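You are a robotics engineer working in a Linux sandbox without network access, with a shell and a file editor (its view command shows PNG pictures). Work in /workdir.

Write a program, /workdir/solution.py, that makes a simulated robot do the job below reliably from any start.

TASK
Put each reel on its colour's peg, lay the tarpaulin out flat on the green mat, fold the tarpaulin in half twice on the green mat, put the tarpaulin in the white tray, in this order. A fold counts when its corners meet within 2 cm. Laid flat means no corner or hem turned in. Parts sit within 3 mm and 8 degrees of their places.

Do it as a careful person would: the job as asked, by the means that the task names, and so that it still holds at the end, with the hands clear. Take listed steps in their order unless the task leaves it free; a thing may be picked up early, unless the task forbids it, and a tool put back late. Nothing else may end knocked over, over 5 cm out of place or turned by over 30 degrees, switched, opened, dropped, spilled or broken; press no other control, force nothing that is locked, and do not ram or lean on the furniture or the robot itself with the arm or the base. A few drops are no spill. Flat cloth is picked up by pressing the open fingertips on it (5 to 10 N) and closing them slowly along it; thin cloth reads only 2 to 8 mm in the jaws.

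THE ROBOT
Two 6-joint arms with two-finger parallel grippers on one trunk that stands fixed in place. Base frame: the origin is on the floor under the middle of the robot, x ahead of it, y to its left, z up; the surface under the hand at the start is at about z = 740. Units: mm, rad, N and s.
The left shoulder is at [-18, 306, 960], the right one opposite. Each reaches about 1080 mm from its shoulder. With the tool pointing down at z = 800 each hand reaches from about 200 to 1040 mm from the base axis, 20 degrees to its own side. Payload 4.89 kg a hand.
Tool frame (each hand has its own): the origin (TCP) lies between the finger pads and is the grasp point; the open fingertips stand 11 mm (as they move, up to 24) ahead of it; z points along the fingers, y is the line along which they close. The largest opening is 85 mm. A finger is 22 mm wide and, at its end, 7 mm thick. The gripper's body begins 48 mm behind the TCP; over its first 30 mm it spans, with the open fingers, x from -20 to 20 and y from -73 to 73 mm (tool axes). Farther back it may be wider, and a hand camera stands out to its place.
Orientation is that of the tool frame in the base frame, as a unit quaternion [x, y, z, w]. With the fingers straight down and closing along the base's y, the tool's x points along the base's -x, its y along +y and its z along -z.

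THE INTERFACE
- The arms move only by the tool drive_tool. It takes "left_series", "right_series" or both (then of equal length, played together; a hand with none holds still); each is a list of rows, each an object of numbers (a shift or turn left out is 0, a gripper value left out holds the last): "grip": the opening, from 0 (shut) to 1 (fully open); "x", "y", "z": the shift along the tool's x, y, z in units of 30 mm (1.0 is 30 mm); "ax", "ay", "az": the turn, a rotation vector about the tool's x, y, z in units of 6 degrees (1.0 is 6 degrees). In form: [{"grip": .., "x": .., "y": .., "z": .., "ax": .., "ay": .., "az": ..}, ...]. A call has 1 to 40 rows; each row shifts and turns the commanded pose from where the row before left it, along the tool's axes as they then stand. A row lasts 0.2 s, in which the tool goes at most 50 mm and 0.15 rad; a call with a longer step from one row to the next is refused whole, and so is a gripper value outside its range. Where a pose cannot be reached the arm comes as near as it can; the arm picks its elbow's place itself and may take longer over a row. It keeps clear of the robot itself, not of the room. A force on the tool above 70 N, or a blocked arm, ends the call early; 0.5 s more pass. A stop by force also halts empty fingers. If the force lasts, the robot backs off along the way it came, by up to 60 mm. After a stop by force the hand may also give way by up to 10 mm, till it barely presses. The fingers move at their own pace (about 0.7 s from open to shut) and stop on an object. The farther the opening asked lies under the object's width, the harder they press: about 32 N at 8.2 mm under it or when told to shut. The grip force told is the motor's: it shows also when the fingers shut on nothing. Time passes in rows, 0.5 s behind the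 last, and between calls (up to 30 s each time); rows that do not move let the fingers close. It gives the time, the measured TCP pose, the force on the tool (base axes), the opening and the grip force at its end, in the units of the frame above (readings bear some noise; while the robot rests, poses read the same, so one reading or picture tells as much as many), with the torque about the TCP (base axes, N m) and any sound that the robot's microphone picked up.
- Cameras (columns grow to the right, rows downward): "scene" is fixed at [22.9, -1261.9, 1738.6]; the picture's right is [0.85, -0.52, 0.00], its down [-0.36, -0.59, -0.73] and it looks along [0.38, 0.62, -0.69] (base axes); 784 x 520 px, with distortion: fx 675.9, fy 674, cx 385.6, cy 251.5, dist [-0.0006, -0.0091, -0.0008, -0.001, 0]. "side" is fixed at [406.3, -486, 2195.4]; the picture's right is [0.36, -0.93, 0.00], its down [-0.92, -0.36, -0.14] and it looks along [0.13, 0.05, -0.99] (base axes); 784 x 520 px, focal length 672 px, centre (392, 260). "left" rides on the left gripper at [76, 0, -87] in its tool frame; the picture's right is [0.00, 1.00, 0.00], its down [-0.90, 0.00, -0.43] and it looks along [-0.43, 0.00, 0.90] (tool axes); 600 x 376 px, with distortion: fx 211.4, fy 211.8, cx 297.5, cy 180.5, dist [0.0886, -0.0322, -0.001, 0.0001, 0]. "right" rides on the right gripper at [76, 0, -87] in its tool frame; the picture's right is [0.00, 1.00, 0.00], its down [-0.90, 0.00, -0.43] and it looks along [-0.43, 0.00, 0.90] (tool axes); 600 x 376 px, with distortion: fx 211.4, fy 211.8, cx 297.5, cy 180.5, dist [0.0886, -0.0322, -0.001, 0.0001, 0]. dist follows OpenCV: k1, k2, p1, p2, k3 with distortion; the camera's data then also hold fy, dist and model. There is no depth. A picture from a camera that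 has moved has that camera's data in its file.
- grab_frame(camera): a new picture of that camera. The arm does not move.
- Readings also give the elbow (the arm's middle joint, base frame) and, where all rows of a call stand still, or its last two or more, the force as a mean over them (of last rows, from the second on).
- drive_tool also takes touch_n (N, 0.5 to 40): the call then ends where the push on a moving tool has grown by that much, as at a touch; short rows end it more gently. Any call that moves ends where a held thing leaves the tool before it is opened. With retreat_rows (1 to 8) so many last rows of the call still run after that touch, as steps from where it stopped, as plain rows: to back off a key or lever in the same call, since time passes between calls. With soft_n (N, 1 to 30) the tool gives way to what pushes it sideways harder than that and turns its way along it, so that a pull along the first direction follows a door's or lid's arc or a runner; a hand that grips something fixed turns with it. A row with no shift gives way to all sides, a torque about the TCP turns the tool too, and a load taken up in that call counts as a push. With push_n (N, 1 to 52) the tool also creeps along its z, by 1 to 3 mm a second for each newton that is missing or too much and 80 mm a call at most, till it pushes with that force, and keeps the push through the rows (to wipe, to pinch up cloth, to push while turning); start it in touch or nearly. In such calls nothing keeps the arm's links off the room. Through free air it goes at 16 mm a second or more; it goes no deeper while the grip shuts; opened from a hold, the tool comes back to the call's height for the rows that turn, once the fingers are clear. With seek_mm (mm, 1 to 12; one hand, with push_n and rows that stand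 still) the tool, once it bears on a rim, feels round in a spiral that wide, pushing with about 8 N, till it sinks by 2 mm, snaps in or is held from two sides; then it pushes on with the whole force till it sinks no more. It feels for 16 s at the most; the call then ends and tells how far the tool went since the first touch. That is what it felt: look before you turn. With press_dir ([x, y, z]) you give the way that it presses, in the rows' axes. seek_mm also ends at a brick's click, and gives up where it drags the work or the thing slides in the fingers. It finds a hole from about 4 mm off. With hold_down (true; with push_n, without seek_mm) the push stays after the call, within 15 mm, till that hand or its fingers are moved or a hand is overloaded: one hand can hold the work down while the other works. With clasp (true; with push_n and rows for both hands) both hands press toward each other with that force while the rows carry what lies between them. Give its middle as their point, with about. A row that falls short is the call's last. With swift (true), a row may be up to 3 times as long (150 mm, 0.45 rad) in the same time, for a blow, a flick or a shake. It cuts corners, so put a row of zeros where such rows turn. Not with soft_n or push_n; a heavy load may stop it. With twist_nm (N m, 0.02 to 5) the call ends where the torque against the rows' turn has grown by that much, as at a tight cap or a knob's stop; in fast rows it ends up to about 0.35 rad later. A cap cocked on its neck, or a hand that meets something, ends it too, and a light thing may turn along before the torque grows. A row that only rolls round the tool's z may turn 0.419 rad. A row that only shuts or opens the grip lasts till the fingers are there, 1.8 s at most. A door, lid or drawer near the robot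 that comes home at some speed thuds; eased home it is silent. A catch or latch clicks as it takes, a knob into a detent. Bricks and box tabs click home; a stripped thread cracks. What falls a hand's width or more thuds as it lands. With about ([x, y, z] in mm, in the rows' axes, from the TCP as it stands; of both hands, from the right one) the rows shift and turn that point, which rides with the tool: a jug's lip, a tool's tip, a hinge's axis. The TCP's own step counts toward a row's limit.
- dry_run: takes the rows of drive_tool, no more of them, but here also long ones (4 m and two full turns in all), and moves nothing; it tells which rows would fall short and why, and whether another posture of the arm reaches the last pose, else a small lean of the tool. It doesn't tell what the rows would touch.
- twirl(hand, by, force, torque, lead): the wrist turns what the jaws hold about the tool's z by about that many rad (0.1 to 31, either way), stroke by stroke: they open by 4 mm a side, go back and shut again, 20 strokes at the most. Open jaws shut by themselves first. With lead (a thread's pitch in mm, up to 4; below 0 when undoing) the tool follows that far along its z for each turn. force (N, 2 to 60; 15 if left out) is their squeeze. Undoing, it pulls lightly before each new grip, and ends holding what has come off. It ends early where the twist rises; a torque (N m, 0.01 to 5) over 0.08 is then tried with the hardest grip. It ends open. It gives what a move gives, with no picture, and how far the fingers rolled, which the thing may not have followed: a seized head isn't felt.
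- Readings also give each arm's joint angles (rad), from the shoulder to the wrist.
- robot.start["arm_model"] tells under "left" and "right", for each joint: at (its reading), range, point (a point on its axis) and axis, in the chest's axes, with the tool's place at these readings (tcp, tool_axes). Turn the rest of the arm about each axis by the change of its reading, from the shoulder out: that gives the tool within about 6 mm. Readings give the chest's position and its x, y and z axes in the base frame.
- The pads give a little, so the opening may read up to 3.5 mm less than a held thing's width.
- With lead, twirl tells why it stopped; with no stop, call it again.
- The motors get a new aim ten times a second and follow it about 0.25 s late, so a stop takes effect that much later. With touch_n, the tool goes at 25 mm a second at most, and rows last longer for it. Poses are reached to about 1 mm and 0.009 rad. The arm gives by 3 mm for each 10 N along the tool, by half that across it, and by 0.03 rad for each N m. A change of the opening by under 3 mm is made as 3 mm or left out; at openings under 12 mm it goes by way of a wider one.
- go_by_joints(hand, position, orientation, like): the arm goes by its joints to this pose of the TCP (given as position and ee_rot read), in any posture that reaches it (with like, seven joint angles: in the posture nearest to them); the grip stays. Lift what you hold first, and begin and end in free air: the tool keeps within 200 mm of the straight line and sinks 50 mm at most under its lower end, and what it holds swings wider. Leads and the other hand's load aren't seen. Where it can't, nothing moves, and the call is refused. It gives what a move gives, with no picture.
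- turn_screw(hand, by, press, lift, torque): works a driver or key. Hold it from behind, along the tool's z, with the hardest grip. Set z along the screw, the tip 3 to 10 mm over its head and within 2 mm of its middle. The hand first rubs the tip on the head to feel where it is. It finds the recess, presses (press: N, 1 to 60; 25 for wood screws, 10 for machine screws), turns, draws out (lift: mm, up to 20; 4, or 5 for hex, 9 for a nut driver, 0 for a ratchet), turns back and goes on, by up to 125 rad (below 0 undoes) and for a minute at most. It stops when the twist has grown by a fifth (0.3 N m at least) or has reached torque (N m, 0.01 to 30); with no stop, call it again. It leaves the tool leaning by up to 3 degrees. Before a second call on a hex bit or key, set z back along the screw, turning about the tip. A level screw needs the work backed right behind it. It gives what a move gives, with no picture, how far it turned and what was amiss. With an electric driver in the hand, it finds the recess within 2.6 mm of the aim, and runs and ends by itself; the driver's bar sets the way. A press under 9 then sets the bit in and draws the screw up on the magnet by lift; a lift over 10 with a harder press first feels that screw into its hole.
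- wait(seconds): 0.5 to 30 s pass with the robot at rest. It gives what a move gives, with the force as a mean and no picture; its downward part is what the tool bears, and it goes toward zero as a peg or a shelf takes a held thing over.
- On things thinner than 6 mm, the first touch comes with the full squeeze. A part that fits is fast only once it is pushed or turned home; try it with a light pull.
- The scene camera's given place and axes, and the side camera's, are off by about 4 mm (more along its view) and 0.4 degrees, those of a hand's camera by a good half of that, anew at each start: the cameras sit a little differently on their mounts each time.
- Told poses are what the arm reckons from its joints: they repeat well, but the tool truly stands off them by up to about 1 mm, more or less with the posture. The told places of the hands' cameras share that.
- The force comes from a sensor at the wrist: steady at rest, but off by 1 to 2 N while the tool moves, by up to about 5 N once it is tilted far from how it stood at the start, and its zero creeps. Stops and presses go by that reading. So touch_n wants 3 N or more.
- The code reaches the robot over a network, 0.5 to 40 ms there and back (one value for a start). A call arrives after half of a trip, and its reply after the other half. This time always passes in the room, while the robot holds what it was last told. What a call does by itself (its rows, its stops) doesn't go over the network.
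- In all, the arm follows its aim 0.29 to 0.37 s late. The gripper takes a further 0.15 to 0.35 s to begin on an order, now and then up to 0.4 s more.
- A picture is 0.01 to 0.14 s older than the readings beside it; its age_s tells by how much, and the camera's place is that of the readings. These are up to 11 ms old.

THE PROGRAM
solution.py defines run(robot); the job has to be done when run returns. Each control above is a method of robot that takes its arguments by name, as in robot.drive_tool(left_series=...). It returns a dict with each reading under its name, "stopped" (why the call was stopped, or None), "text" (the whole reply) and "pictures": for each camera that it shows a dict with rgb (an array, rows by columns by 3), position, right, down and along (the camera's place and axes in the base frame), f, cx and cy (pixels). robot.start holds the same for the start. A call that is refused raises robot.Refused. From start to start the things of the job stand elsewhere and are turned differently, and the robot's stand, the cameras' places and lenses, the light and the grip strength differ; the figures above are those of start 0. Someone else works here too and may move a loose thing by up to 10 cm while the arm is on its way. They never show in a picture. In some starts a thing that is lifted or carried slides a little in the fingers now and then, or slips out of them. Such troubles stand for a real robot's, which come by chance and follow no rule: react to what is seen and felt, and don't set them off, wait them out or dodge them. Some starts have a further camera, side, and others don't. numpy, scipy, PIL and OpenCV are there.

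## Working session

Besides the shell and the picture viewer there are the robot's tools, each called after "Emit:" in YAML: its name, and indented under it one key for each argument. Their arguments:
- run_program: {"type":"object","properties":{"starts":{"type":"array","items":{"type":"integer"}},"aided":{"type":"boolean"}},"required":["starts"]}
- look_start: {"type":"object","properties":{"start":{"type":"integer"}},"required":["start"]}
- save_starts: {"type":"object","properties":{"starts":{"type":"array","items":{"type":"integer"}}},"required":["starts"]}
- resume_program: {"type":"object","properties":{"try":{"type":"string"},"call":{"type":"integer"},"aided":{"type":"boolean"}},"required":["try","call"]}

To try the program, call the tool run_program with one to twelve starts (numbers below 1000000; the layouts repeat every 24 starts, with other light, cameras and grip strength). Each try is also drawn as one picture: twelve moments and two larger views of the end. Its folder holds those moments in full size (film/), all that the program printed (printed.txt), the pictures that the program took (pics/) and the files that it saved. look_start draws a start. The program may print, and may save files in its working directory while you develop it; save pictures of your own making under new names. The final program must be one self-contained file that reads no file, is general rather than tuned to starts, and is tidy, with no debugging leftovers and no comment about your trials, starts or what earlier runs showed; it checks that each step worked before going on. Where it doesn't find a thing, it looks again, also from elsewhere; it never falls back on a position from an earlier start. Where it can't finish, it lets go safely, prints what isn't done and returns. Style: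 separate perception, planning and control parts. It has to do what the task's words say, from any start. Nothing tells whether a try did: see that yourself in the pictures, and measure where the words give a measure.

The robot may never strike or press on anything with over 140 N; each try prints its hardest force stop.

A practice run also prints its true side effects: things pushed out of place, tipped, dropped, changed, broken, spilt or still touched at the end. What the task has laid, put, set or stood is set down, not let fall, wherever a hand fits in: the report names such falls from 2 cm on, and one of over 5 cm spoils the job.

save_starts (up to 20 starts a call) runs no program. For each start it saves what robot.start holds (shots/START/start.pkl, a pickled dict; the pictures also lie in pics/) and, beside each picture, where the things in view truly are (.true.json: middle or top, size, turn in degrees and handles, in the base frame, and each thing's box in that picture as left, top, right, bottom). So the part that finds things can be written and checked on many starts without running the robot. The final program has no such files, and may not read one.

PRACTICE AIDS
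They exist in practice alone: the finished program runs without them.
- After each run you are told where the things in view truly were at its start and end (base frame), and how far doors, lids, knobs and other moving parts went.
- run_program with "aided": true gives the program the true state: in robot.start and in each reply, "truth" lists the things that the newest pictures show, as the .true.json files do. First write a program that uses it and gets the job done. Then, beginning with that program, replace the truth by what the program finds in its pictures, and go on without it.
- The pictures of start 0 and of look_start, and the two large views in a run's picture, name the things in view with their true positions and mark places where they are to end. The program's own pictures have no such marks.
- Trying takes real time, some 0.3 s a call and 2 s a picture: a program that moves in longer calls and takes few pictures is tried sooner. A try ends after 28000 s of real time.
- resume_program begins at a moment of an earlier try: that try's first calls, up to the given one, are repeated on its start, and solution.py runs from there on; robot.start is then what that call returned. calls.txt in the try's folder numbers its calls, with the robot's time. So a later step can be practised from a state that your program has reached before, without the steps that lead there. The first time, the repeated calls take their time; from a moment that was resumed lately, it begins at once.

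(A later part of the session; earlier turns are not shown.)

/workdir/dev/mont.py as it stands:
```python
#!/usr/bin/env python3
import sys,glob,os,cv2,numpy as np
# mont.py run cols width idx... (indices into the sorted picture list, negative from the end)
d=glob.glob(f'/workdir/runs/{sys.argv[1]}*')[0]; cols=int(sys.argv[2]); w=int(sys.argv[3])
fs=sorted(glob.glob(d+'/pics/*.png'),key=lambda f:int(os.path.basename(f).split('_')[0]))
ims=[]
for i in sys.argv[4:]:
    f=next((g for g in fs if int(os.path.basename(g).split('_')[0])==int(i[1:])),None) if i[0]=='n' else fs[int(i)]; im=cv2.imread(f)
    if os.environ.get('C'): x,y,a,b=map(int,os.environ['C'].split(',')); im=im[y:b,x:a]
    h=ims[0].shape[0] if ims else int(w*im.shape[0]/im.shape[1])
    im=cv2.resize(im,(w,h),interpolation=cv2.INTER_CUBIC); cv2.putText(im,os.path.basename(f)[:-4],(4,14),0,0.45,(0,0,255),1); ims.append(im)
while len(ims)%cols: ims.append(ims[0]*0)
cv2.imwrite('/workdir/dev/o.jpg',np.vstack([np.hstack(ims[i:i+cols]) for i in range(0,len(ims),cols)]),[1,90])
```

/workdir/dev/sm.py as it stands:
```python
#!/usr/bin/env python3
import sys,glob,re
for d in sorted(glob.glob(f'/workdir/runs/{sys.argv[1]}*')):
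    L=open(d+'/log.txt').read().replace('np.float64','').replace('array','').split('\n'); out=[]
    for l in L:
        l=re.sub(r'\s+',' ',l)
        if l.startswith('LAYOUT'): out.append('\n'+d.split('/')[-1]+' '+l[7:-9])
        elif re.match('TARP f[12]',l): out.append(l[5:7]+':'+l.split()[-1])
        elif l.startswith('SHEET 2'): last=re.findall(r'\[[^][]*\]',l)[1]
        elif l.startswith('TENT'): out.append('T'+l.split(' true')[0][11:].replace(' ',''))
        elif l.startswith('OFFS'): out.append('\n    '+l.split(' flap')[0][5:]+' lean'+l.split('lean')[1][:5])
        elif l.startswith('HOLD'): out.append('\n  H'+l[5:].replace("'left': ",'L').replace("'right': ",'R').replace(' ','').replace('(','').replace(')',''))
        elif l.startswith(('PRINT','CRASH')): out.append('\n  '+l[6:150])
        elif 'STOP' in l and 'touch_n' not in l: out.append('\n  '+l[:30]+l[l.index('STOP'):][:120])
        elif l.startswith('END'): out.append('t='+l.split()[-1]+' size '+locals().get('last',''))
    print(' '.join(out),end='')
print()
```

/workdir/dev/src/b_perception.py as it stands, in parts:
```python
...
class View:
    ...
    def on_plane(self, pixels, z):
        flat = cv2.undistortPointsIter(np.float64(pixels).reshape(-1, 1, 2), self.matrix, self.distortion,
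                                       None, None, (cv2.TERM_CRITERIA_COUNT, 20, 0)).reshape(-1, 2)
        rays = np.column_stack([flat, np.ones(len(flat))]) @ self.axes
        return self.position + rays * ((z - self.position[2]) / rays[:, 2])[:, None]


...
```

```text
truly, at the end (base frame, mm): red strap reel middle [591.0, -23.0, 758.0], turned 62.0 degrees; yellow strap reel middle [590.0, -72.0, 758.0], turned -134.0 degrees; green strap reel middle [591.0, -120.0, 758.0], turned 76.0 degrees; black strap reel middle [591.0, -169.0, 758.0], turned 179.0 degrees; tarpaulin middle [620.0, 156.0, 743.0], its own corners [[485.0, 61.0, 737.0], [495.0, 63.0, 742.0], [760.0, 78.0, 746.0], [752.0, 82.0, 743.0]], 52% lying open; green mat top [710.0, 240.0, 742.0], turned -90.0 degrees; white tray top [753.0, -95.0, 745.0], turned -90.0 degrees; spare servo middle [633.0, -254.0, 750.0], turned -82.0 degrees; spares box left front ear middle [625.0, -337.0, 741.0], turned to -0.0 degrees (shut 90.0, open 0.0)
truly, parts that move: spares box left front ear turns from 90 (shut) to 0 (open) degrees: -0 at the start, -0 to -0 on the way, -0 at the end; spares box left side turns from 90 (shut) to 0 (open) degrees: -0 at the start, -0 to -0 on the way, -0 at the end; spares box inner wall turns from 90 (shut) to 0 (open) degrees: -0 at the start, -0 to -0 on the way, -0 at the end; spares box wall top turns from 90 (shut) to 0 (open) degrees: -0 at the start, -0 to -0 on the way, -0 at the end; spares box front wall turns from 90 (shut) to 0 (open) degrees: -0 at the start, -0 to -0 on the way, -0 at the end; spares box left back ear turns from 90 (shut) to 0 (open) degrees: 0 at the start, 0 to 0 on the way, 0 at the end; spares box left lid wing turns from 90 (shut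) to 0 (open) degrees: 0 at the start, 0 to 0 on the way, 0 at the end; spares box right front ear turns from 90 (shut) to 0 (open) degrees: -0 at the start, -0 to -0 on the way, -0 at the end
Stopped: its hem does not come to lie along the table's edge.
Not done: the second fold; the tarpaulin in the tray.

start 252: the program ran to its end; ended at 315 s after 166 calls; force stops 0; side effects: none; picture: runs/038_start252/film.png
truly, at the start (base frame, mm): red strap reel middle [735.0, 169.0, 755.0], turned 51.0 degrees; yellow strap reel middle [609.0, 237.0, 755.0], turned 33.0 degrees; green strap reel middle [682.0, 66.0, 755.0], turned -76.0 degrees; black strap reel middle [787.0, 250.0, 755.0], turned -178.0 degrees; tarpaulin middle [662.0, 552.0, 741.0], its own corners [[811.0, 699.0, 718.0], [475.0, 661.0, 724.0], [504.0, 394.0, 742.0], [860.0, 456.0, 742.0]], 100% lying open; green mat top [710.0, 240.0, 742.0], turned -90.0 degrees; white tray top [753.0, -95.0, 745.0], turned -90.0 degrees; white tray middle [715.0, -95.0, 758.0], turned -90.0 degrees; spare servo middle [632.0, -255.0, 750.0], turned -82.0 degrees; bearing packet middle [740.0, -255.0, 749.0], turned -96.0 degrees; spares box left front ear middle [625.0, -337.0, 741.0], turned to -0.0 degrees (shut 90.0, open 0.0)
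truly, at the end (base frame, mm): red strap reel middle [590.0, -21.0, 758.0], turned 51.0 degrees; yellow strap reel middle [590.0, -71.0, 758.0], turned 33.0 degrees; green strap reel middle [590.0, -119.0, 758.0], turned -75.0 degrees; black strap reel middle [590.0, -168.0, 758.0], turned -178.0 degrees; tarpaulin middle [748.0, -98.0, 751.0], its own corners [[686.0, -10.0, 746.0], [692.0, -15.0, 747.0], [683.0, -18.0, 754.0], [686.0, -16.0, 749.0]], 25% lying open; green mat top [710.0, 240.0, 742.0], turned -90.0 degrees; white tray top [753.0, -95.0, 745.0], turned -90.0 degrees; spare servo middle [632.0, -255.0, 750.0], turned -82.0 degrees; spares box left front ear middle [625.0, -337.0, 741.0], turned to -0.0 degrees (shut 90.0, open 0.0); spares box inner wall middle [566.0, -450.0, 741.0], turned to -0.0 degrees (shut 90.0, open 0.0); spares box wall top middle [595.0, -450.0, 741.0], turned to -0.0 degrees (shut 90.0, open 0.0); spares box front wall middle [625.0, -450.0, 741.0], turned to -0.0 degrees (shut 90.0, open 0.0); spares box left side middle [714.0, -337.0, 741.0], turned to -0.0 degrees (shut 90.0, open 0.0); bearing packet middle [740.0, -255.0, 749.0], turned -96.0 degrees; white tray middle [715.0, -95.0, 758.0], turned -90.0 degrees; spares box middle [714.0, -450.0, 741.0], turned -90.0 degrees
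truly, parts that move: spares box left front ear turns from 90 (shut) to 0 (open) degrees: -0 at the start, -0 to -0 on the way, -0 at the end; spares box left side turns from 90 (shut) to 0 (open) degrees: -0 at the start, -0 to -0 on the way, -0 at the end; spares box inner wall turns from 90 (shut) to 0 (open) degrees: -0 at the start, -0 to -0 on the way, -0 at the end; spares box wall top turns from 90 (shut) to 0 (open) degrees: -0 at the start, -0 to -0 on the way, -0 at the end; spares box front wall turns from 90 (shut) to 0 (open) degrees: -0 at the start, -0 to -0 on the way, -0 at the end; spares box left back ear turns from 90 (shut) to 0 (open) degrees: 0 at the start, 0 to 0 on the way, 0 at the end; spares box left lid wing turns from 90 (shut) to 0 (open) degrees: 0 at the start, 0 to 0 on the way, 0 at the end; spares box back wall turns from 90 (shut) to 0 (open) degrees: -0 at the start, -0 to -0 on the way, -0 at the end
Done.

start 254: the program ran to its end; ended at 312 s after 169 calls; force stops 0; side effects: none; picture: runs/038_start254/film.png
truly, at the start (base frame, mm): red strap reel middle [715.0, -22.0, 755.0], turned -157.0 degrees; yellow strap reel middle [448.0, 1.0, 755.0], turned 14.0 degrees; green strap reel middle [564.0, 137.0, 755.0], turned -129.0 degrees; black strap reel middle [570.0, 60.0, 755.0], turned -123.0 degrees; tarpaulin middle [517.0, 470.0, 741.0], its own corners [[692.0, 598.0, 719.0], [354.0, 599.0, 764.0], [335.0, 341.0, 741.0], [695.0, 341.0, 744.0]], 100% lying open; green mat top [560.0, 140.0, 742.0], turned -90.0 degrees; white tray top [603.0, -195.0, 745.0], turned -90.0 degrees; white tray middle [565.0, -195.0, 758.0], turned -90.0 degrees; bearing packet middle [590.0, -355.0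, 749.0], turned -96.0 degrees; spare servo middle [482.0, -355.0, 750.0], turned -82.0 degrees; spares box left side middle [564.0, -437.0, 741.0], turned to -0.0 degrees (shut 90.0, open 0.0); spares box left front ear middle [475.0, -437.0, 741.0], turned to -0.0 degrees (shut 90.0, open 0.0); spares box left back ear middle [652.0, -437.0, 741.0], turned to 0.0 degrees (shut 90.0, open 0.0)
truly, at the end (base frame, mm): red strap reel middle [441.0, -122.0, 758.0], turned -158.0 degrees; yellow strap reel middle [440.0, -171.0, 758.0], turned 15.0 degrees; green strap reel middle [441.0, -220.0, 758.0], turned -129.0 degrees; black strap reel middle [441.0, -269.0, 758.0], turned -123.0 degrees; tarpaulin middle [600.0, -196.0, 752.0], its own corners [[540.0, -108.0, 747.0], [538.0, -115.0, 747.0], [541.0, -111.0, 746.0], [549.0, -115.0, 746.0]], 25% lying open; green mat top [560.0, 140.0, 742.0], turned -90.0 degrees; white tray top [603.0, -195.0, 745.0], turned -90.0 degrees; spares box left front ear middle [475.0, -437.0, 741.0], turned to -0.0 degrees (shut 90.0, open 0.0); spares box front wall middle [475.0, -550.0, 741.0], turned to -0.0 degrees (shut 90.0, open 0.0); spares box wall top middle [445.0, -550.0, 741.0], turned to -0.0 degrees (shut 90.0, open 0.0); spare servo middle [482.0, -355.0, 750.0], turned -82.0 degrees; spares box inner wall middle [416.0, -550.0, 741.0], turned to -0.0 degrees (shut 90.0, open 0.0); spares box left side middle [564.0, -437.0, 741.0], turned to -0.0 degrees (shut 90.0, open 0.0); spares box middle [564.0, -550.0, 741.0], turned -90.0 degrees; bearing packet middle [590.0, -355.0, 749.0], turned -96.0 degrees; spares box left back ear middle [652.0, -437.0, 741.0], turned to 0.0 degrees (shut 90.0, open 0.0)
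truly, parts that move: spares box left side turns from 90 (shut) to 0 (open) degrees: -0 at the start, -0 to -0 on the way, -0 at the end; spares box left front ear turns from 90 (shut) to 0 (open) degrees: -0 at the start, -0 to -0 on the way, -0 at the end; spares box left back ear turns from 90 (shut) to 0 (open) degrees: 0 at the start, 0 to 0 on the way, 0 at the end; spares box inner wall turns from 90 (shut) to 0 (open) degrees: -0 at the start, -0 to -0 on the way, -0 at the end; spares box wall top turns from 90 (shut) to 0 (open) degrees: -0 at the start, -0 to -0 on the way, -0 at the end; spares box front wall turns from 90 (shut) to 0 (open) degrees: -0 at the start, -0 to -0 on the way, -0 at the end; spares box left lid wing turns from 90 (shut) to 0 (open) degrees: 0 at the start, 0 to 0 on the way, 0 at the end; spares box right front ear turns from 90 (shut) to 0 (open) degrees: -0 at the start, -0 to -0 on the way, -0 at the end
Done.

start 255: the program ran to its end; ended at 312 s after 165 calls; force stops 0; side effects: none; picture: runs/038_start255/film.png
truly, at the start (base frame, mm): red strap reel middle [836.0, 151.0, 755.0], turned -28.0 degrees; yellow strap reel middle [623.0, 167.0, 755.0], turned -74.0 degrees; green strap reel middle [830.0, 97.0, 755.0], turned 173.0 degrees; black strap reel middle [626.0, 89.0, 755.0], turned 114.0 degrees; tarpaulin middle [727.0, 562.0, 741.0], its own corners [[910.0, 693.0, 727.0], [557.0, 699.0, 739.0], [545.0, 437.0, 745.0], [905.0, 431.0, 741.0]], 100% lying open; green mat top [710.0, 240.0, 742.0], turned -90.0 degrees; white tray top [753.0, -95.0, 745.0], turned -90.0 degrees; white tray middle [715.0, -95.0, 758.0], turned -90.0 degrees; spare servo middle [632.0, -255.0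, 750.0], turned -82.0 degrees; bearing packet middle [740.0, -255.0, 749.0], turned -96.0 degrees; spares box left front ear middle [625.0, -337.0, 741.0], turned to -0.0 degrees (shut 90.0, open 0.0); spares box left side middle [714.0, -337.0, 741.0], turned to -0.0 degrees (shut 90.0, open 0.0)
truly, at the end (base frame, mm): red strap reel middle [591.0, -21.0, 758.0], turned -28.0 degrees; yellow strap reel middle [590.0, -71.0, 758.0], turned -74.0 degrees; green strap reel middle [591.0, -120.0, 758.0], turned 173.0 degrees; black strap reel middle [591.0, -169.0, 758.0], turned 113.0 degrees; tarpaulin middle [752.0, -92.0, 752.0], its own corners [[697.0, -2.0, 751.0], [696.0, -10.0, 749.0], [697.0, -5.0, 749.0], [704.0, -8.0, 747.0]], 25% lying open; green mat top [710.0, 240.0, 742.0], turned -90.0 degrees; white tray top [753.0, -95.0, 745.0], turned -90.0 degrees; spare servo middle [632.0, -255.0, 750.0], turned -82.0 degrees; spares box left front ear middle [625.0, -337.0, 741.0], turned to -0.0 degrees (shut 90.0, open 0.0); spares box inner wall middle [566.0, -450.0, 741.0], turned to -0.0 degrees (shut 90.0, open 0.0); spares box wall top middle [595.0, -450.0, 741.0], turned to -0.0 degrees (shut 90.0, open 0.0); spares box front wall middle [625.0, -450.0, 741.0], turned to -0.0 degrees (shut 90.0, open 0.0); spares box left side middle [714.0, -337.0, 741.0], turned to -0.0 degrees (shut 90.0, open 0.0); bearing packet middle [740.0, -255.0, 749.0], turned -96.0 degrees; white tray middle [715.0, -95.0, 758.0], turned -90.0 degrees
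truly, parts that move: spares box left front ear turns from 90 (shut) to 0 (open) degrees: -0 at the start, -0 to -0 on the way, -0 at the end; spares box left side turns from 90 (shut) to 0 (open) degrees: -0 at the start, -0 to -0 on the way, -0 at the end; spares box inner wall turns from 90 (shut) to 0 (open) degrees: -0 at the start, -0 to -0 on the way, -0 at the end; spares box wall top turns from 90 (shut) to 0 (open) degrees: -0 at the start, -0 to -0 on the way, -0 at the end; spares box front wall turns from 90 (shut) to 0 (open) degrees: -0 at the start, -0 to -0 on the way, -0 at the end; spares box left back ear turns from 90 (shut) to 0 (open) degrees: 0 at the start, 0 to 0 on the way, 0 at the end; spares box left lid wing turns from 90 (shut) to 0 (open) degrees: 0 at the start, 0 to 0 on the way, 0 at the end; spares box right front ear turns from 90 (shut) to 0 (open) degrees: -0 at the start, -0 to -0 on the way, -0 at the end
Done.

start 256: the program ran to its end; ended at 304 s after 165 calls; force stops 0; side effects: none; picture: runs/038_start256/film.png
truly, at the start (base frame, mm): red strap reel middle [829.0, 114.0, 755.0], turned 149.0 degrees; yellow strap reel middle [649.0, -10.0, 755.0], turned -109.0 degrees; green strap reel middle [747.0, -5.0, 755.0], turned 124.0 degrees; black strap reel middle [575.0, 95.0, 755.0], turned -16.0 degrees; tarpaulin middle [711.0, 473.0, 742.0], its own corners [[890.0, 599.0, 762.0], [541.0, 599.0, 761.0], [530.0, 343.0, 745.0], [891.0, 347.0, 743.0]], 99% lying open; green mat top [710.0, 140.0, 742.0], turned -90.0 degrees; white tray top [753.0, -195.0, 745.0], turned -90.0 degrees; white tray middle [715.0, -195.0, 758.0], turned -90.0 degrees; spare servo middle [632.0,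 -355.0, 750.0], turned -82.0 degrees; bearing packet middle [740.0, -355.0, 749.0], turned -96.0 degrees; spares box left front ear middle [625.0, -437.0, 741.0], turned to -0.0 degrees (shut 90.0, open 0.0)
truly, at the end (base frame, mm): red strap reel middle [590.0, -122.0, 758.0], turned 149.0 degrees; yellow strap reel middle [590.0, -171.0, 758.0], turned -108.0 degrees; green strap reel middle [590.0, -219.0, 758.0], turned 125.0 degrees; black strap reel middle [590.0, -269.0, 758.0], turned -16.0 degrees; tarpaulin middle [755.0, -196.0, 749.0], its own corners [[690.0, -106.0, 751.0], [689.0, -113.0, 750.0], [681.0, -116.0, 748.0], [691.0, -116.0, 746.0]], 27% lying open; green mat top [710.0, 140.0, 742.0], turned -90.0 degrees; white tray top [753.0, -195.0, 745.0], turned -90.0 degrees; spare servo middle [632.0, -355.0, 750.0], turned -82.0 degrees; spares box left front ear middle [625.0, -437.0, 741.0], turned to -0.0 degrees (shut 90.0, open 0.0); spares box inner wall middle [566.0, -550.0, 741.0], turned to -0.0 degrees (shut 90.0, open 0.0); spares box wall top middle [595.0, -550.0, 741.0], turned to -0.0 degrees (shut 90.0, open 0.0); spares box front wall middle [625.0, -550.0, 741.0], turned to -0.0 degrees (shut 90.0, open 0.0); spares box left side middle [714.0, -437.0, 741.0], turned to -0.0 degrees (shut 90.0, open 0.0); bearing packet middle [740.0, -355.0, 749.0], turned -96.0 degrees; white tray middle [715.0, -195.0, 758.0], turned -90.0 degrees; spares box middle [714.0, -550.0, 741.0], turned -90.0 degrees
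truly, parts that move: spares box left front ear turns from 90 (shut) to 0 (open) degrees: -0 at the start, -0 to -0 on the way, -0 at the end; spares box left side turns from 90 (shut) to 0 (open) degrees: -0 at the start, -0 to -0 on the way, -0 at the end; spares box inner wall turns from 90 (shut) to 0 (open) degrees: -0 at the start, -0 to -0 on the way, -0 at the end; spares box wall top turns from 90 (shut) to 0 (open) degrees: -0 at the start, -0 to -0 on the way, -0 at the end; spares box front wall turns from 90 (shut) to 0 (open) degrees: -0 at the start, -0 to -0 on the way, -0 at the end; spares box left back ear turns from 90 (shut) to 0 (open) degrees: 0 at the start, 0 to 0 on the way, 0 at the end; spares box left lid wing turns from 90 (shut) to 0 (open) degrees: 0 at the start, 0 to 0 on the way, 0 at the end; spares box right front ear turns from 90 (shut) to 0 (open) degrees: -0 at the start, -0 to -0 on the way, -0 at the end
Done.

start 258: the program ran to its end; ended at 323 s after 168 calls; force stops 0; side effects: none; picture: runs/038_start258/film.png
truly, at the start (base frame, mm): red strap reel middle [677.0, 11.0, 755.0], turned -164.0 degrees; yellow strap reel middle [828.0, 92.0, 755.0], turned -38.0 degrees; green strap reel middle [839.0, -38.0, 755.0], turned -46.0 degrees; black strap reel middle [705.0, 187.0, 755.0], turned -73.0 degrees; tarpaulin middle [768.0, 454.0, 741.0], its own corners [[971.0, 567.0, 741.0], [628.0, 599.0, 763.0], [570.0, 350.0, 744.0], [927.0, 301.0, 741.0]], 100% lying open; green mat top [710.0, 140.0, 742.0], turned -90.0 degrees; white tray top [753.0, -195.0, 745.0], turned -90.0 degrees; white tray middle [715.0, -195.0, 758.0], turned -90.0 degrees; spare servo middle [632.0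, -355.0, 750.0], turned -82.0 degrees; bearing packet middle [740.0, -355.0, 749.0], turned -96.0 degrees
truly, at the end (base frame, mm): red strap reel middle [590.0, -122.0, 758.0], turned -164.0 degrees; yellow strap reel middle [589.0, -171.0, 758.0], turned -38.0 degrees; green strap reel middle [590.0, -220.0, 758.0], turned -61.0 degrees; black strap reel middle [590.0, -269.0, 758.0], turned -74.0 degrees; tarpaulin middle [745.0, -193.0, 750.0], its own corners [[681.0, -106.0, 753.0], [681.0, -115.0, 751.0], [681.0, -106.0, 751.0], [683.0, -108.0, 746.0]], 26% lying open; green mat top [710.0, 140.0, 742.0], turned -90.0 degrees; white tray top [753.0, -195.0, 745.0], turned -90.0 degrees; spare servo middle [632.0, -355.0, 750.0], turned -82.0 degrees; spares box left front ear middle [625.0, -437.0, 741.0], turned to -0.0 degrees (shut 90.0, open 0.0); spares box inner wall middle [566.0, -550.0, 741.0], turned to -0.0 degrees (shut 90.0, open 0.0); spares box wall top middle [595.0, -550.0, 741.0], turned to -0.0 degrees (shut 90.0, open 0.0); spares box front wall middle [625.0, -550.0, 741.0], turned to -0.0 degrees (shut 90.0, open 0.0); spares box left side middle [714.0, -437.0, 741.0], turned to -0.0 degrees (shut 90.0, open 0.0); bearing packet middle [740.0, -355.0, 749.0], turned -96.0 degrees; white tray middle [715.0, -195.0, 758.0], turned -90.0 degrees; spares box middle [714.0, -550.0, 741.0], turned -90.0 degrees
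truly, parts that move: spares box left front ear turns from 90 (shut) to 0 (open) degrees: -0 at the start, -0 to -0 on the way, -0 at the end; spares box left side turns from 90 (shut) to 0 (open) degrees: -0 at the start, -0 to -0 on the way, -0 at the end; spares box inner wall turns from 90 (shut) to 0 (open) degrees: -0 at the start, -0 to -0 on the way, -0 at the end; spares box wall top turns from 90 (shut) to 0 (open) degrees: -0 at the start, -0 to -0 on the way, -0 at the end; spares box front wall turns from 90 (shut) to 0 (open) degrees: -0 at the start, -0 to -0 on the way, -0 at the end; spares box left back ear turns from 90 (shut) to 0 (open) degrees: 0 at the start, 0 to 0 on the way, 0 at the end; spares box left lid wing turns from 90 (shut) to 0 (open) degrees: 0 at the start, 0 to 0 on the way, 0 at the end; spares box right front ear turns from 90 (shut) to 0 (open) degrees: -0 at the start, -0 to -0 on the way, -0 at the end
Done.

start 260: the program ran to its end; ended at 299 s after 165 calls; force stops 0; side effects: none; picture: runs/038_start260/film.png
truly, at the start (base frame, mm): red strap reel middle [701.0, 168.0, 755.0], turned 59.0 degrees; yellow strap reel middle [672.0, 110.0, 755.0], turned 88.0 degrees; green strap reel middle [632.0, 25.0, 755.0], turned -102.0 degrees; black strap reel middle [768.0, 143.0, 755.0], turned 90.0 degrees; tarpaulin middle [707.0, 522.0, 741.0], its own corners [[892.0, 649.0, 748.0], [544.0, 646.0, 714.0], [522.0, 398.0, 744.0], [883.0, 390.0, 743.0]], 100% lying open; green mat top [710.0, 190.0, 742.0], turned -90.0 degrees; white tray top [753.0, -145.0, 745.0], turned -90.0 degrees; white tray middle [715.0, -145.0, 758.0], turned -90.0 degrees; spare servo middle [632.0, -305.0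, 750.0], turned -82.0 degrees; bearing packet middle [740.0, -305.0, 749.0], turned -96.0 degrees; spares box left front ear middle [625.0, -387.0, 741.0], turned to -0.0 degrees (shut 90.0, open 0.0)
truly, at the end (base frame, mm): red strap reel middle [591.0, -72.0, 758.0], turned 58.0 degrees; yellow strap reel middle [589.0, -121.0, 758.0], turned 88.0 degrees; green strap reel middle [590.0, -170.0, 758.0], turned -103.0 degrees; black strap reel middle [590.0, -219.0, 758.0], turned 75.0 degrees; tarpaulin middle [749.0, -147.0, 750.0], its own corners [[684.0, -58.0, 752.0], [684.0, -65.0, 750.0], [682.0, -62.0, 748.0], [687.0, -64.0, 746.0]], 26% lying open; green mat top [710.0, 190.0, 742.0], turned -90.0 degrees; white tray top [753.0, -145.0, 745.0], turned -90.0 degrees; spare servo middle [632.0, -305.0, 750.0], turned -82.0 degrees; spares box left front ear middle [625.0, -387.0, 741.0], turned to -0.0 degrees (shut 90.0, open 0.0); spares box inner wall middle [566.0, -500.0, 741.0], turned to -0.0 degrees (shut 90.0, open 0.0); spares box wall top middle [595.0, -500.0, 741.0], turned to -0.0 degrees (shut 90.0, open 0.0); spares box front wall middle [625.0, -500.0, 741.0], turned to -0.0 degrees (shut 90.0, open 0.0); spares box left side middle [714.0, -387.0, 741.0], turned to -0.0 degrees (shut 90.0, open 0.0); bearing packet middle [740.0, -305.0, 749.0], turned -96.0 degrees; spares box middle [714.0, -500.0, 741.0], turned -90.0 degrees; spares box right front ear middle [625.0, -613.0, 741.0], turned to -0.0 degrees (shut 90.0, open 0.0)
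truly, parts that move: spares box left front ear turns from 90 (shut) to 0 (open) degrees: -0 at the start, -0 to -0 on the way, -0 at the end; spares box left side turns from 90 (shut) to 0 (open) degrees: -0 at the start, -0 to -0 on the way, -0 at the end; spares box inner wall turns from 90 (shut) to 0 (open) degrees: -0 at the start, -0 to -0 on the way, -0 at the end; spares box wall top turns from 90 (shut) to 0 (open) degrees: -0 at the start, -0 to -0 on the way, -0 at the end; spares box front wall turns from 90 (shut) to 0 (open) degrees: -0 at the start, -0 to -0 on the way, -0 at the end; spares box left back ear turns from 90 (shut) to 0 (open) degrees: 0 at the start, 0 to 0 on the way, 0 at the end; spares box left lid wing turns from 90 (shut) to 0 (open) degrees: 0 at the start, 0 to 0 on the way, 0 at the end; spares box right front ear turns from 90 (shut) to 0 (open) degrees: -0 at the start, -0 to -0 on the way, -0 at the end
Done.

start 261: the program ran to its end; ended at 288 s after 164 calls; force stops 0; side effects: none; picture: runs/038_start261/film.png
truly, at the start (base frame, mm): red strap reel middle [685.0, 157.0, 755.0], turned 100.0 degrees; yellow strap reel middle [770.0, 88.0, 755.0], turned 55.0 degrees; green strap reel middle [631.0, 41.0, 755.0], turned 151.0 degrees; black strap reel middle [597.0, 253.0, 755.0], turned -154.0 degrees; tarpaulin middle [658.0, 505.0, 741.0], its own corners [[846.0, 643.0, 735.0], [486.0, 645.0, 735.0], [476.0, 376.0, 735.0], [836.0, 374.0, 743.0]], 100% lying open; green mat top [710.0, 190.0, 742.0], turned -90.0 degrees; white tray top [753.0, -145.0, 745.0], turned -90.0 degrees; white tray middle [715.0, -145.0, 758.0], turned -90.0 degrees; spare servo middle [632.0,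 -305.0, 750.0], turned -82.0 degrees; bearing packet middle [740.0, -305.0, 749.0], turned -96.0 degrees; spares box left front ear middle [625.0, -387.0, 741.0], turned to -0.0 degrees (shut 90.0, open 0.0)
truly, at the end (base frame, mm): red strap reel middle [590.0, -72.0, 758.0], turned 101.0 degrees; yellow strap reel middle [589.0, -120.0, 758.0], turned 55.0 degrees; green strap reel middle [590.0, -169.0, 758.0], turned 160.0 degrees; black strap reel middle [590.0, -219.0, 758.0], turned -154.0 degrees; tarpaulin middle [749.0, -146.0, 751.0], its own corners [[684.0, -58.0, 752.0], [684.0, -65.0, 750.0], [686.0, -61.0, 749.0], [687.0, -63.0, 746.0]], 26% lying open; green mat top [710.0, 190.0, 742.0], turned -90.0 degrees; white tray top [753.0, -145.0, 745.0], turned -90.0 degrees; spare servo middle [632.0, -305.0, 750.0], turned -82.0 degrees; spares box left front ear middle [625.0, -387.0, 741.0], turned to -0.0 degrees (shut 90.0, open 0.0); spares box inner wall middle [566.0, -500.0, 741.0], turned to -0.0 degrees (shut 90.0, open 0.0); spares box wall top middle [595.0, -500.0, 741.0], turned to -0.0 degrees (shut 90.0, open 0.0); spares box front wall middle [625.0, -500.0, 741.0], turned to -0.0 degrees (shut 90.0, open 0.0); spares box left side middle [714.0, -387.0, 741.0], turned to -0.0 degrees (shut 90.0, open 0.0); bearing packet middle [740.0, -305.0, 749.0], turned -96.0 degrees; spares box middle [714.0, -500.0, 741.0], turned -90.0 degrees; spares box right front ear middle [625.0, -613.0, 741.0], turned to -0.0 degrees (shut 90.0, open 0.0)
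truly, parts that move: spares box left front ear turns from 90 (shut) to 0 (open) degrees: -0 at the start, -0 to -0 on the way, -0 at the end; spares box left side turns from 90 (shut) to 0 (open) degrees: -0 at the start, -0 to -0 on the way, -0 at the end; spares box inner wall turns from 90 (shut) to 0 (open) degrees: -0 at the start, -0 to -0 on the way, -0 at the end; spares box wall top turns from 90 (shut) to 0 (open) degrees: -0 at the start, -0 to -0 on the way, -0 at the end; spares box front wall turns from 90 (shut) to 0 (open) degrees: -0 at the start, -0 to -0 on the way, -0 at the end; spares box left back ear turns from 90 (shut) to 0 (open) degrees: 0 at the start, 0 to 0 on the way, 0 at the end; spares box left lid wing turns from 90 (shut) to 0 (open) degrees: 0 at the start, 0 to 0 on the way, 0 at the end; spares box right front ear turns from 90 (shut) to 0 (open) degrees: -0 at the start, -0 to -0 on the way, -0 at the end
Done.

start 262: the program ran to its end; ended at 296 s after 164 calls; force stops 0; side effects: none; picture: runs/038_start262/film.png
truly, at the start (base frame, mm): red strap reel middle [743.0, 178.0, 755.0], turned 76.0 degrees; yellow strap reel middle [728.0, 97.0, 755.0], turned 140.0 degrees; green strap reel middle [783.0, 64.0, 755.0], turned -169.0 degrees; black strap reel middle [654.0, 146.0, 755.0], turned 61.0 degrees; tarpaulin middle [685.0, 523.0, 741.0], its own corners [[866.0, 649.0, 760.0], [516.0, 649.0, 720.0], [506.0, 390.0, 746.0], [864.0, 396.0, 741.0]], 99% lying open; green mat top [660.0, 190.0, 742.0], turned -90.0 degrees; white tray top [703.0, -145.0, 745.0], turned -90.0 degrees; white tray middle [665.0, -145.0, 758.0], turned -90.0 degrees; spare servo middle [582.0, -305.0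, 750.0], turned -82.0 degrees; bearing packet middle [690.0, -305.0, 749.0], turned -96.0 degrees; spares box left front ear middle [575.0, -387.0, 741.0], turned to -0.0 degrees (shut 90.0, open 0.0); spares box left side middle [664.0, -387.0, 741.0], turned to -0.0 degrees (shut 90.0, open 0.0)
truly, at the end (base frame, mm): red strap reel middle [541.0, -72.0, 758.0], turned 75.0 degrees; yellow strap reel middle [540.0, -120.0, 758.0], turned 140.0 degrees; green strap reel middle [541.0, -170.0, 758.0], turned 165.0 degrees; black strap reel middle [540.0, -219.0, 758.0], turned 78.0 degrees; tarpaulin middle [697.0, -146.0, 752.0], its own corners [[636.0, -59.0, 747.0], [635.0, -65.0, 746.0], [637.0, -60.0, 746.0], [647.0, -65.0, 747.0]], 25% lying open; green mat top [660.0, 190.0, 742.0], turned -90.0 degrees; white tray top [703.0, -145.0, 745.0], turned -90.0 degrees; spares box left front ear middle [575.0, -387.0, 741.0], turned to -0.0 degrees (shut 90.0, open 0.0); spares box inner wall middle [516.0, -500.0, 741.0], turned to -0.0 degrees (shut 90.0, open 0.0); spare servo middle [582.0, -305.0, 750.0], turned -82.0 degrees; spares box wall top middle [545.0, -500.0, 741.0], turned to -0.0 degrees (shut 90.0, open 0.0); spares box front wall middle [575.0, -500.0, 741.0], turned to -0.0 degrees (shut 90.0, open 0.0); spares box left side middle [664.0, -387.0, 741.0], turned to -0.0 degrees (shut 90.0, open 0.0); spares box middle [664.0, -500.0, 741.0], turned -90.0 degrees; bearing packet middle [690.0, -305.0, 749.0], turned -96.0 degrees; spares box right front ear middle [575.0, -613.0, 741.0], turned to -0.0 degrees (shut 90.0, open 0.0)
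truly, parts that move: spares box left front ear turns from 90 (shut) to 0 (open) degrees: -0 at the start, -0 to -0 on the way, -0 at the end; spares box left side turns from 90 (shut) to 0 (open) degrees: -0 at the start, -0 to -0 on the way, -0 at the end; spares box inner wall turns from 90 (shut) to 0 (open) degrees: -0 at the start, -0 to -0 on the way, -0 at the end; spares box wall top turns from 90 (shut) to 0 (open) degrees: -0 at the start, -0 to -0 on the way, -0 at the end; spares box front wall turns from 90 (shut) to 0 (open) degrees: -0 at the start, -0 to -0 on the way, -0 at the end; spares box left back ear turns from 90 (shut) to 0 (open) degrees: 0 at the start, 0 to 0 on the way, 0 at the end; spares box left lid wing turns from 90 (shut) to 0 (open) degrees: 0 at the start, 0 to 0 on the way, 0 at the end; spares box right front ear turns from 90 (shut) to 0 (open) degrees: -0 at the start, -0 to -0 on the way, -0 at the end
Done.
```

```bash
cd /workdir; python3 dev/sm.py 038 | cut -c1-170
```

```text
038_start242 23 {} 
   #41 t73.8 r131 6 rows {} ('l'STOP stopped in row 6 (left hand): the held thing left the tool; the commanded pose is now the measured one 
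  The green reel: stopped in row 6 (left hand): the held thing left the tool; the commanded pose is now the measured one. 
  The green reel: the fingers missed it. 
  The green reel: the fingers cannot get round it. 
  The green reel: the fingers missed it. 
  The green reel: the fingers cannot get round it. 
  The green reel: the fingers missed it. 
  The green reel: the fingers cannot get round it. 
  The green reel: the fingers missed it. 
  Stopped: the green reel could not be put on its peg. 
  Not done: the green reel on its peg; the yellow reel on its peg; the red reel on its peg; laying the tarpaulin out; the first fold; the second f t=149.9 size 
038_start243 6 {} T[[-8.0,0.0],[-6.3,5.2]] f1:11.4 f1:12.2 f1:11.6 f1:11.9 f1:11.4 f1:11.4 f1:11.4 
  Stopped: its hem does not come to lie along the table's edge. 
  Not done: the second fold; the tarpaulin in the tray. t=256.6 size 
038_start245 5 {} T[[-3.9,-7.3],[-9.4,1.7]] f1:9.2 f1:9.3 f1:8.8 
  HTrue{L[65.5,-0.1],R[-65.5,0.1]}open[2.4,2.8] 
    -1 [-1. -2.] other [16.6 7.3] lean -0.2 f2:12.7 f2:13.2 f2:12.4 
  HTrue{L[68.,-0.2],R[-68.,0.1]}open[4.4,4.4] f2:13.3 
  Done. t=302.8 size [129.5 184.5]
038_start252 2 {} T[[-7.6,-2.6],[-2.3,3.7]] f1:11.4 f1:10.5 f1:12.7 
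  HTrue{L[66.5,-0.],R[-66.5,-0.]}open[2.9,2.6] 
    -1 [-0. 0.6] other [-13.9 -1.4] lean -0.2 f2:11.7 f2:11.8 f2:12.2 
  HTrue{L[62.1,-0.],R[-62.1,0.]}open[4.8,3.5] f2:11.8 
  Done. t=314.8 size [132.2 188.7]
038_start254 17 {} T[[-6.7,-1.2],[-8.7,5.1]] f1:9.2 f1:9.1 f1:8.8 
  HTrue{L[65.7,-0.],R[-65.7,0.]}open[8.5,2.7] 
    -1 [-5.3 -0.5] other [17.2 5.8] lean -0.2 f2:11.5 f2:12.8 f2:12.2 
  HTrue{L[66.4,-0.],R[-66.4,-0.]}open[4.8,4.8] f2:11.4 
  Done. t=311.7 size [126.9 184.7]
038_start255 23 {} T[[-4.8,-7.2],[-3.8,3.5]] f1:9.5 f1:9.0 f1:9.0 
  HTrue{L[64.9,-0.],R[-64.9,0.]}open[2.3,2.9] 
    -1 [-4.1 0.5] other [20.7 5.8] lean -0.2 f2:10.2 f2:9.9 f2:9.7 
  HTrue{L[67.6,-0.],R[-67.6,-0.]}open[4.7,3.9] f2:10.0 
  Done. t=312.4 size [127.4 184.8]
038_start256 1 {} T[[-6.2,-0.5],[-8.4,5.6]] f1:9.7 f1:9.7 f1:8.8 
  HTrue{L[64.,-0.],R[-64.,0.]}open[2.5,2.8] 
    -1 [-1.9 0.9] other [12.1 13.1] lean -0.2 f2:14.4 f2:14.4 f2:13.6 
  HTrue{L[64.7,-0.],R[-64.7,0.]}open[4.7,4.3] f2:13.8 
  Done. t=303.7 size [136.7 186.4]
038_start258 23 {} T[[-9.6,-5.4],[-7.8,3.5]] f1:13.7 f1:14.9 f1:13.3 
  HTrue{L[65.5,-0.],R[-65.5,0.]}open[2.3,3.1] 
    -1 [-1.5 -0.5] other [19.9 7.9] lean -0.2 f2:12.4 f2:13.0 f2:12.6 
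  HTrue{L[68.1,-0.],R[-68.1,-0.]}open[4.7,3.9] f2:9.2 
  Done. t=322.7 size [140. 180.5]
038_start260 14 {} T[[-6.3,-6.9],[-7.5,5.2]] f1:9.7 f1:9.4 f1:10.2 
  HTrue{L[64.5,-0.],R[-64.5,0.]}open[2.7,3.3] 
    -1 [-4.9 -1.1] other [11.9 10.9] lean -0.2 f2:14.3 f2:14.8 f2:14.6 
  HTrue{L[66.2,-0.],R[-66.2,-0.]}open[4.8,4.5] f2:9.0 
  Done. t=299.1 size [135.1 184.5]
038_start261 7 {} T[[-6.1,-6.7],[-7.3,6.4]] f1:11.0 f1:10.6 f1:12.1 
  HTrue{L[64.8,-0.],R[-64.8,0.]}open[2.3,2.9] 
    -1 [-2.5 -0.2] other [14.2 8.8] lean -0.2 f2:15.2 f2:14.3 f2:13.9 
  HTrue{L[66.9,-0.],R[-66.9,-0.]}open[4.8,4.4] f2:8.4 
  Done. t=287.9 size [133.9 183.5]
038_start262 15 {} T[[-6.3,-13.1],[-11.7,5.5]] f1:10.4 f1:11.0 f1:12.4 
  HTrue{L[64.7,-0.],R[-64.7,0.]}open[2.4,2.8] 
    -1 [-3.3 -0.1] other [13.7 10.3] lean -0.2 f2:12.6 f2:11.8 f2:12.1 
  HTrue{L[68.1,-0.],R[-68.1,-0.]}open[4.4,4.8] f2:12.5 
  Done. t=295.6 size [131.7 185.6]
038_start263 17 {} T[[-9.7,-13.1],[-10.1,6.7]] f1:14.5 f1:15.0 f1:15.3 
  HTrue{L[65.8,-0.],R[-65.8,0.6]}open[2.8,3.9] 
    -1 None other [21.7 3.5] lean -0.2 f2:11.4 f2:11.6 f2:12.3 
  HTrue{L[67.6,-0.],R[-67.6,-0.]}open[4.4,3.9] f2:13.5 
  Done. t=330.4 size [128.8 182.6]
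```

```bash
cd /workdir; grep -E "^(SHEET 1|SLIDE|TARP f1)" runs/038_start243/log.txt | sed 's/np.float64//g; s/array//g; s/  */ /g' | cut -c1-190 | tail -17; sed -n '/#41 /,$p' runs/038_start242/log.txt | grep -E -A5 "^(RESCUE|TAKE)" | sed 's/  */ /g' | cut -c1-130 | head -24;  python3 dev/mont.py 038_start242 3 500 -4 -3 -2 -1; ls runs/038_start242/pics | grep png | tail -16 | tr '\n' ' '
```

```text
SHEET 1 [[716.7 224.9] 84.6 [179.9 274.2]] exp [[708.5 199. ] 90.4 [181.3 275.7]] [[843, 124], [864, 305], [591, 323], [569, 148]]
TARP f1 [[567, 147, 743], [579, 147, 745], [842, 124, 746], [834, 129, 743]] top 758.0 open 0.52 {'01': [-12, 0, -2], '23': [8, -5, 3]} MAX 12.2
SLIDE {'left': (([649.8, 231.2]), ([545.7, 147.2]))} [[612.8 150. ] 2.4 [274.2 179.9]]
SHEET 1 [[626.7 162.7] 2.0 [274.4 179.8]] exp [[612.8 150. ] 2.4 [274.2 179.9]] [[490, 68], [765, 78], [763, 262], [489, 243]]
TARP f1 [[487, 66, 739], [498, 68, 742], [763, 78, 746], [755, 83, 743]] top 758.0 open 0.52 {'01': [-11, -2, -3], '23': [8, -5, 3]} MAX 11.6
SLIDE {'left': (([559.7, 160.3]), ([545.7, 146.9]))} [[612.8 149.7] 2.4 [274.2 179.8]]
SHEET 1 [[624.5 161.6] 2.8 [273.7 179.2]] exp [[612.8 149.7] 2.4 [274.2 179.8]] [[490, 65], [764, 79], [758, 262], [486, 240]]
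TARP f1 [[486, 63, 738], [497, 65, 742], [762, 79, 746], [754, 83, 743]] top 758.0 open 0.53 {'01': [-11, -2, -4], '23': [8, -4, 3]} MAX 11.9
SLIDE {'left': (([557.2, 158.3]), ([545.7, 146.7]))} [[612.8 149.3] 2.3 [274.2 179.2]]
SHEET 1 [[621.9 159.9] 3.1 [273.1 178.8]] exp [[612.8 149.3] 2.3 [274.2 179.2]] [[487, 63], [761, 78], [755, 262], [484, 237]]
TARP f1 [[485, 61, 737], [495, 63, 742], [760, 78, 746], [752, 82, 743]] top 758.0 open 0.52 {'01': [-10, -2, -5], '23': [8, -4, 3]} MAX 11.4
SLIDE {'left': (([554.4, 156.2]), ([545.7, 147. ]))} [[612.8 149.8] 2.4 [274.2 178.7]]
SHEET 1 [[622.1 160. ] 3.0 [273.6 178.6]] exp [[612.8 149.8] 2.4 [274.2 178.7]] [[488, 64], [761, 78], [756, 261], [484, 237]]
TARP f1 [[485, 61, 737], [495, 63, 742], [760, 78, 746], [752, 82, 743]] top 758.0 open 0.52 {'01': [-10, -2, -5], '23': [8, -4, 3]} MAX 11.4
SLIDE {'left': (([554.7, 156.5]), ([545.7, 147. ]))} [[612.8 149.8] 2.4 [274.2 178.6]]
SHEET 1 [[622.1 159.9] 3.1 [273.5 178.5]] exp [[612.8 149.8] 2.4 [274.2 178.6]] [[488, 63], [761, 78], [756, 261], [484, 237]]
TARP f1 [[485, 61, 737], [495, 63, 742], [760, 78, 746], [752, 82, 743]] top 758.0 open 0.52 {'01': [-10, -2, -5], '23': [8, -4, 3]} MAX 11.4
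RESCUE green [[611.7 -14.5] 0.0 [29. 29.]] False
TAKE left [611.7 -14.5 775.5] 0.0 true [[610.0, -15.0, 760.0]]
 #47 t82.6 r147 2 rows {} ('l', [612.0, -14.5, 821.9], [0.3, -0.5, 0.2], 35.6) 
 #48 t85.1 r151 4 rows {'touch_n': 8} ('l', [612.1, -14.5, 784.7], [-0.7, 0.4, 1.4], 35.6) STOP stopped in row 4 (left hand): the 
 #49 t86.0 r153 1 rows {} ('l', [612.0, -14.5, 784.8], [-0.5, 0.5, 0.7], 35.6) 
 #50 t87.1 r156 2 rows {} ('l', [611.4, -14.0, 822.4], [0.2, 0.0, -0.5], 35.6) 
PRINT The green reel: the fingers missed it.
--
RESCUE green [[611. -13.8] 0.0 [29. 29.]] False
PRINT The green reel: the fingers cannot get round it.
 #55 t95.1 r171 9 rows {} ('l', [695.1, 109.2, 1124.3], [-0.3, 0.0, -0.1], 84.8) 
 #56 grab left
 #57 t97.8 r176 9 rows {} ('l', [686.4, -18.4, 825.3], [-0.5, 0.3, -0.1], 84.8) 
 #58 grab left
RESCUE green [[611.1 -14.6] 0.0 [29. 29.]] False
TAKE left [611.1 -14.6 775.5] 0.0 true [[610.0, -15.0, 760.0]]
 #59 t99.9 r181 2 rows {} ('l', [611.0, -15.0, 822.7], [-0.3, -0.7, 0.2], 34.7) 
 #60 t102.5 r186 4 rows {'touch_n': 8} ('l', [610.7, -14.4, 784.9], [-0.6, 0.1, 1.3], 35.3) STOP stopped in row 4 (left hand): the
 #61 t103.4 r188 1 rows {} ('l', [610.7, -14.4, 784.9], [-0.2, -0.2, 0.5], 35.3) 
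 #62 t104.5 r191 2 rows {} ('l', [610.5, -14.5, 822.1], [0.5, -0.4, -0.2], 34.7) 
PRINT The green reel: the fingers missed it.
--
RESCUE green [[610.2 -13.5] 0.0 [29. 29.]] True
PRINT The green reel: the fingers cannot get round it.
043_left.png 045_left.png 055_left.png 058_left.png 065_left.png 068_left.png 070_left.png 073_left.png 080_left.png 083_left.png 085_left.png 087_left.png 095_left.png 097_left.png 099_left.png 102_left.png 
```

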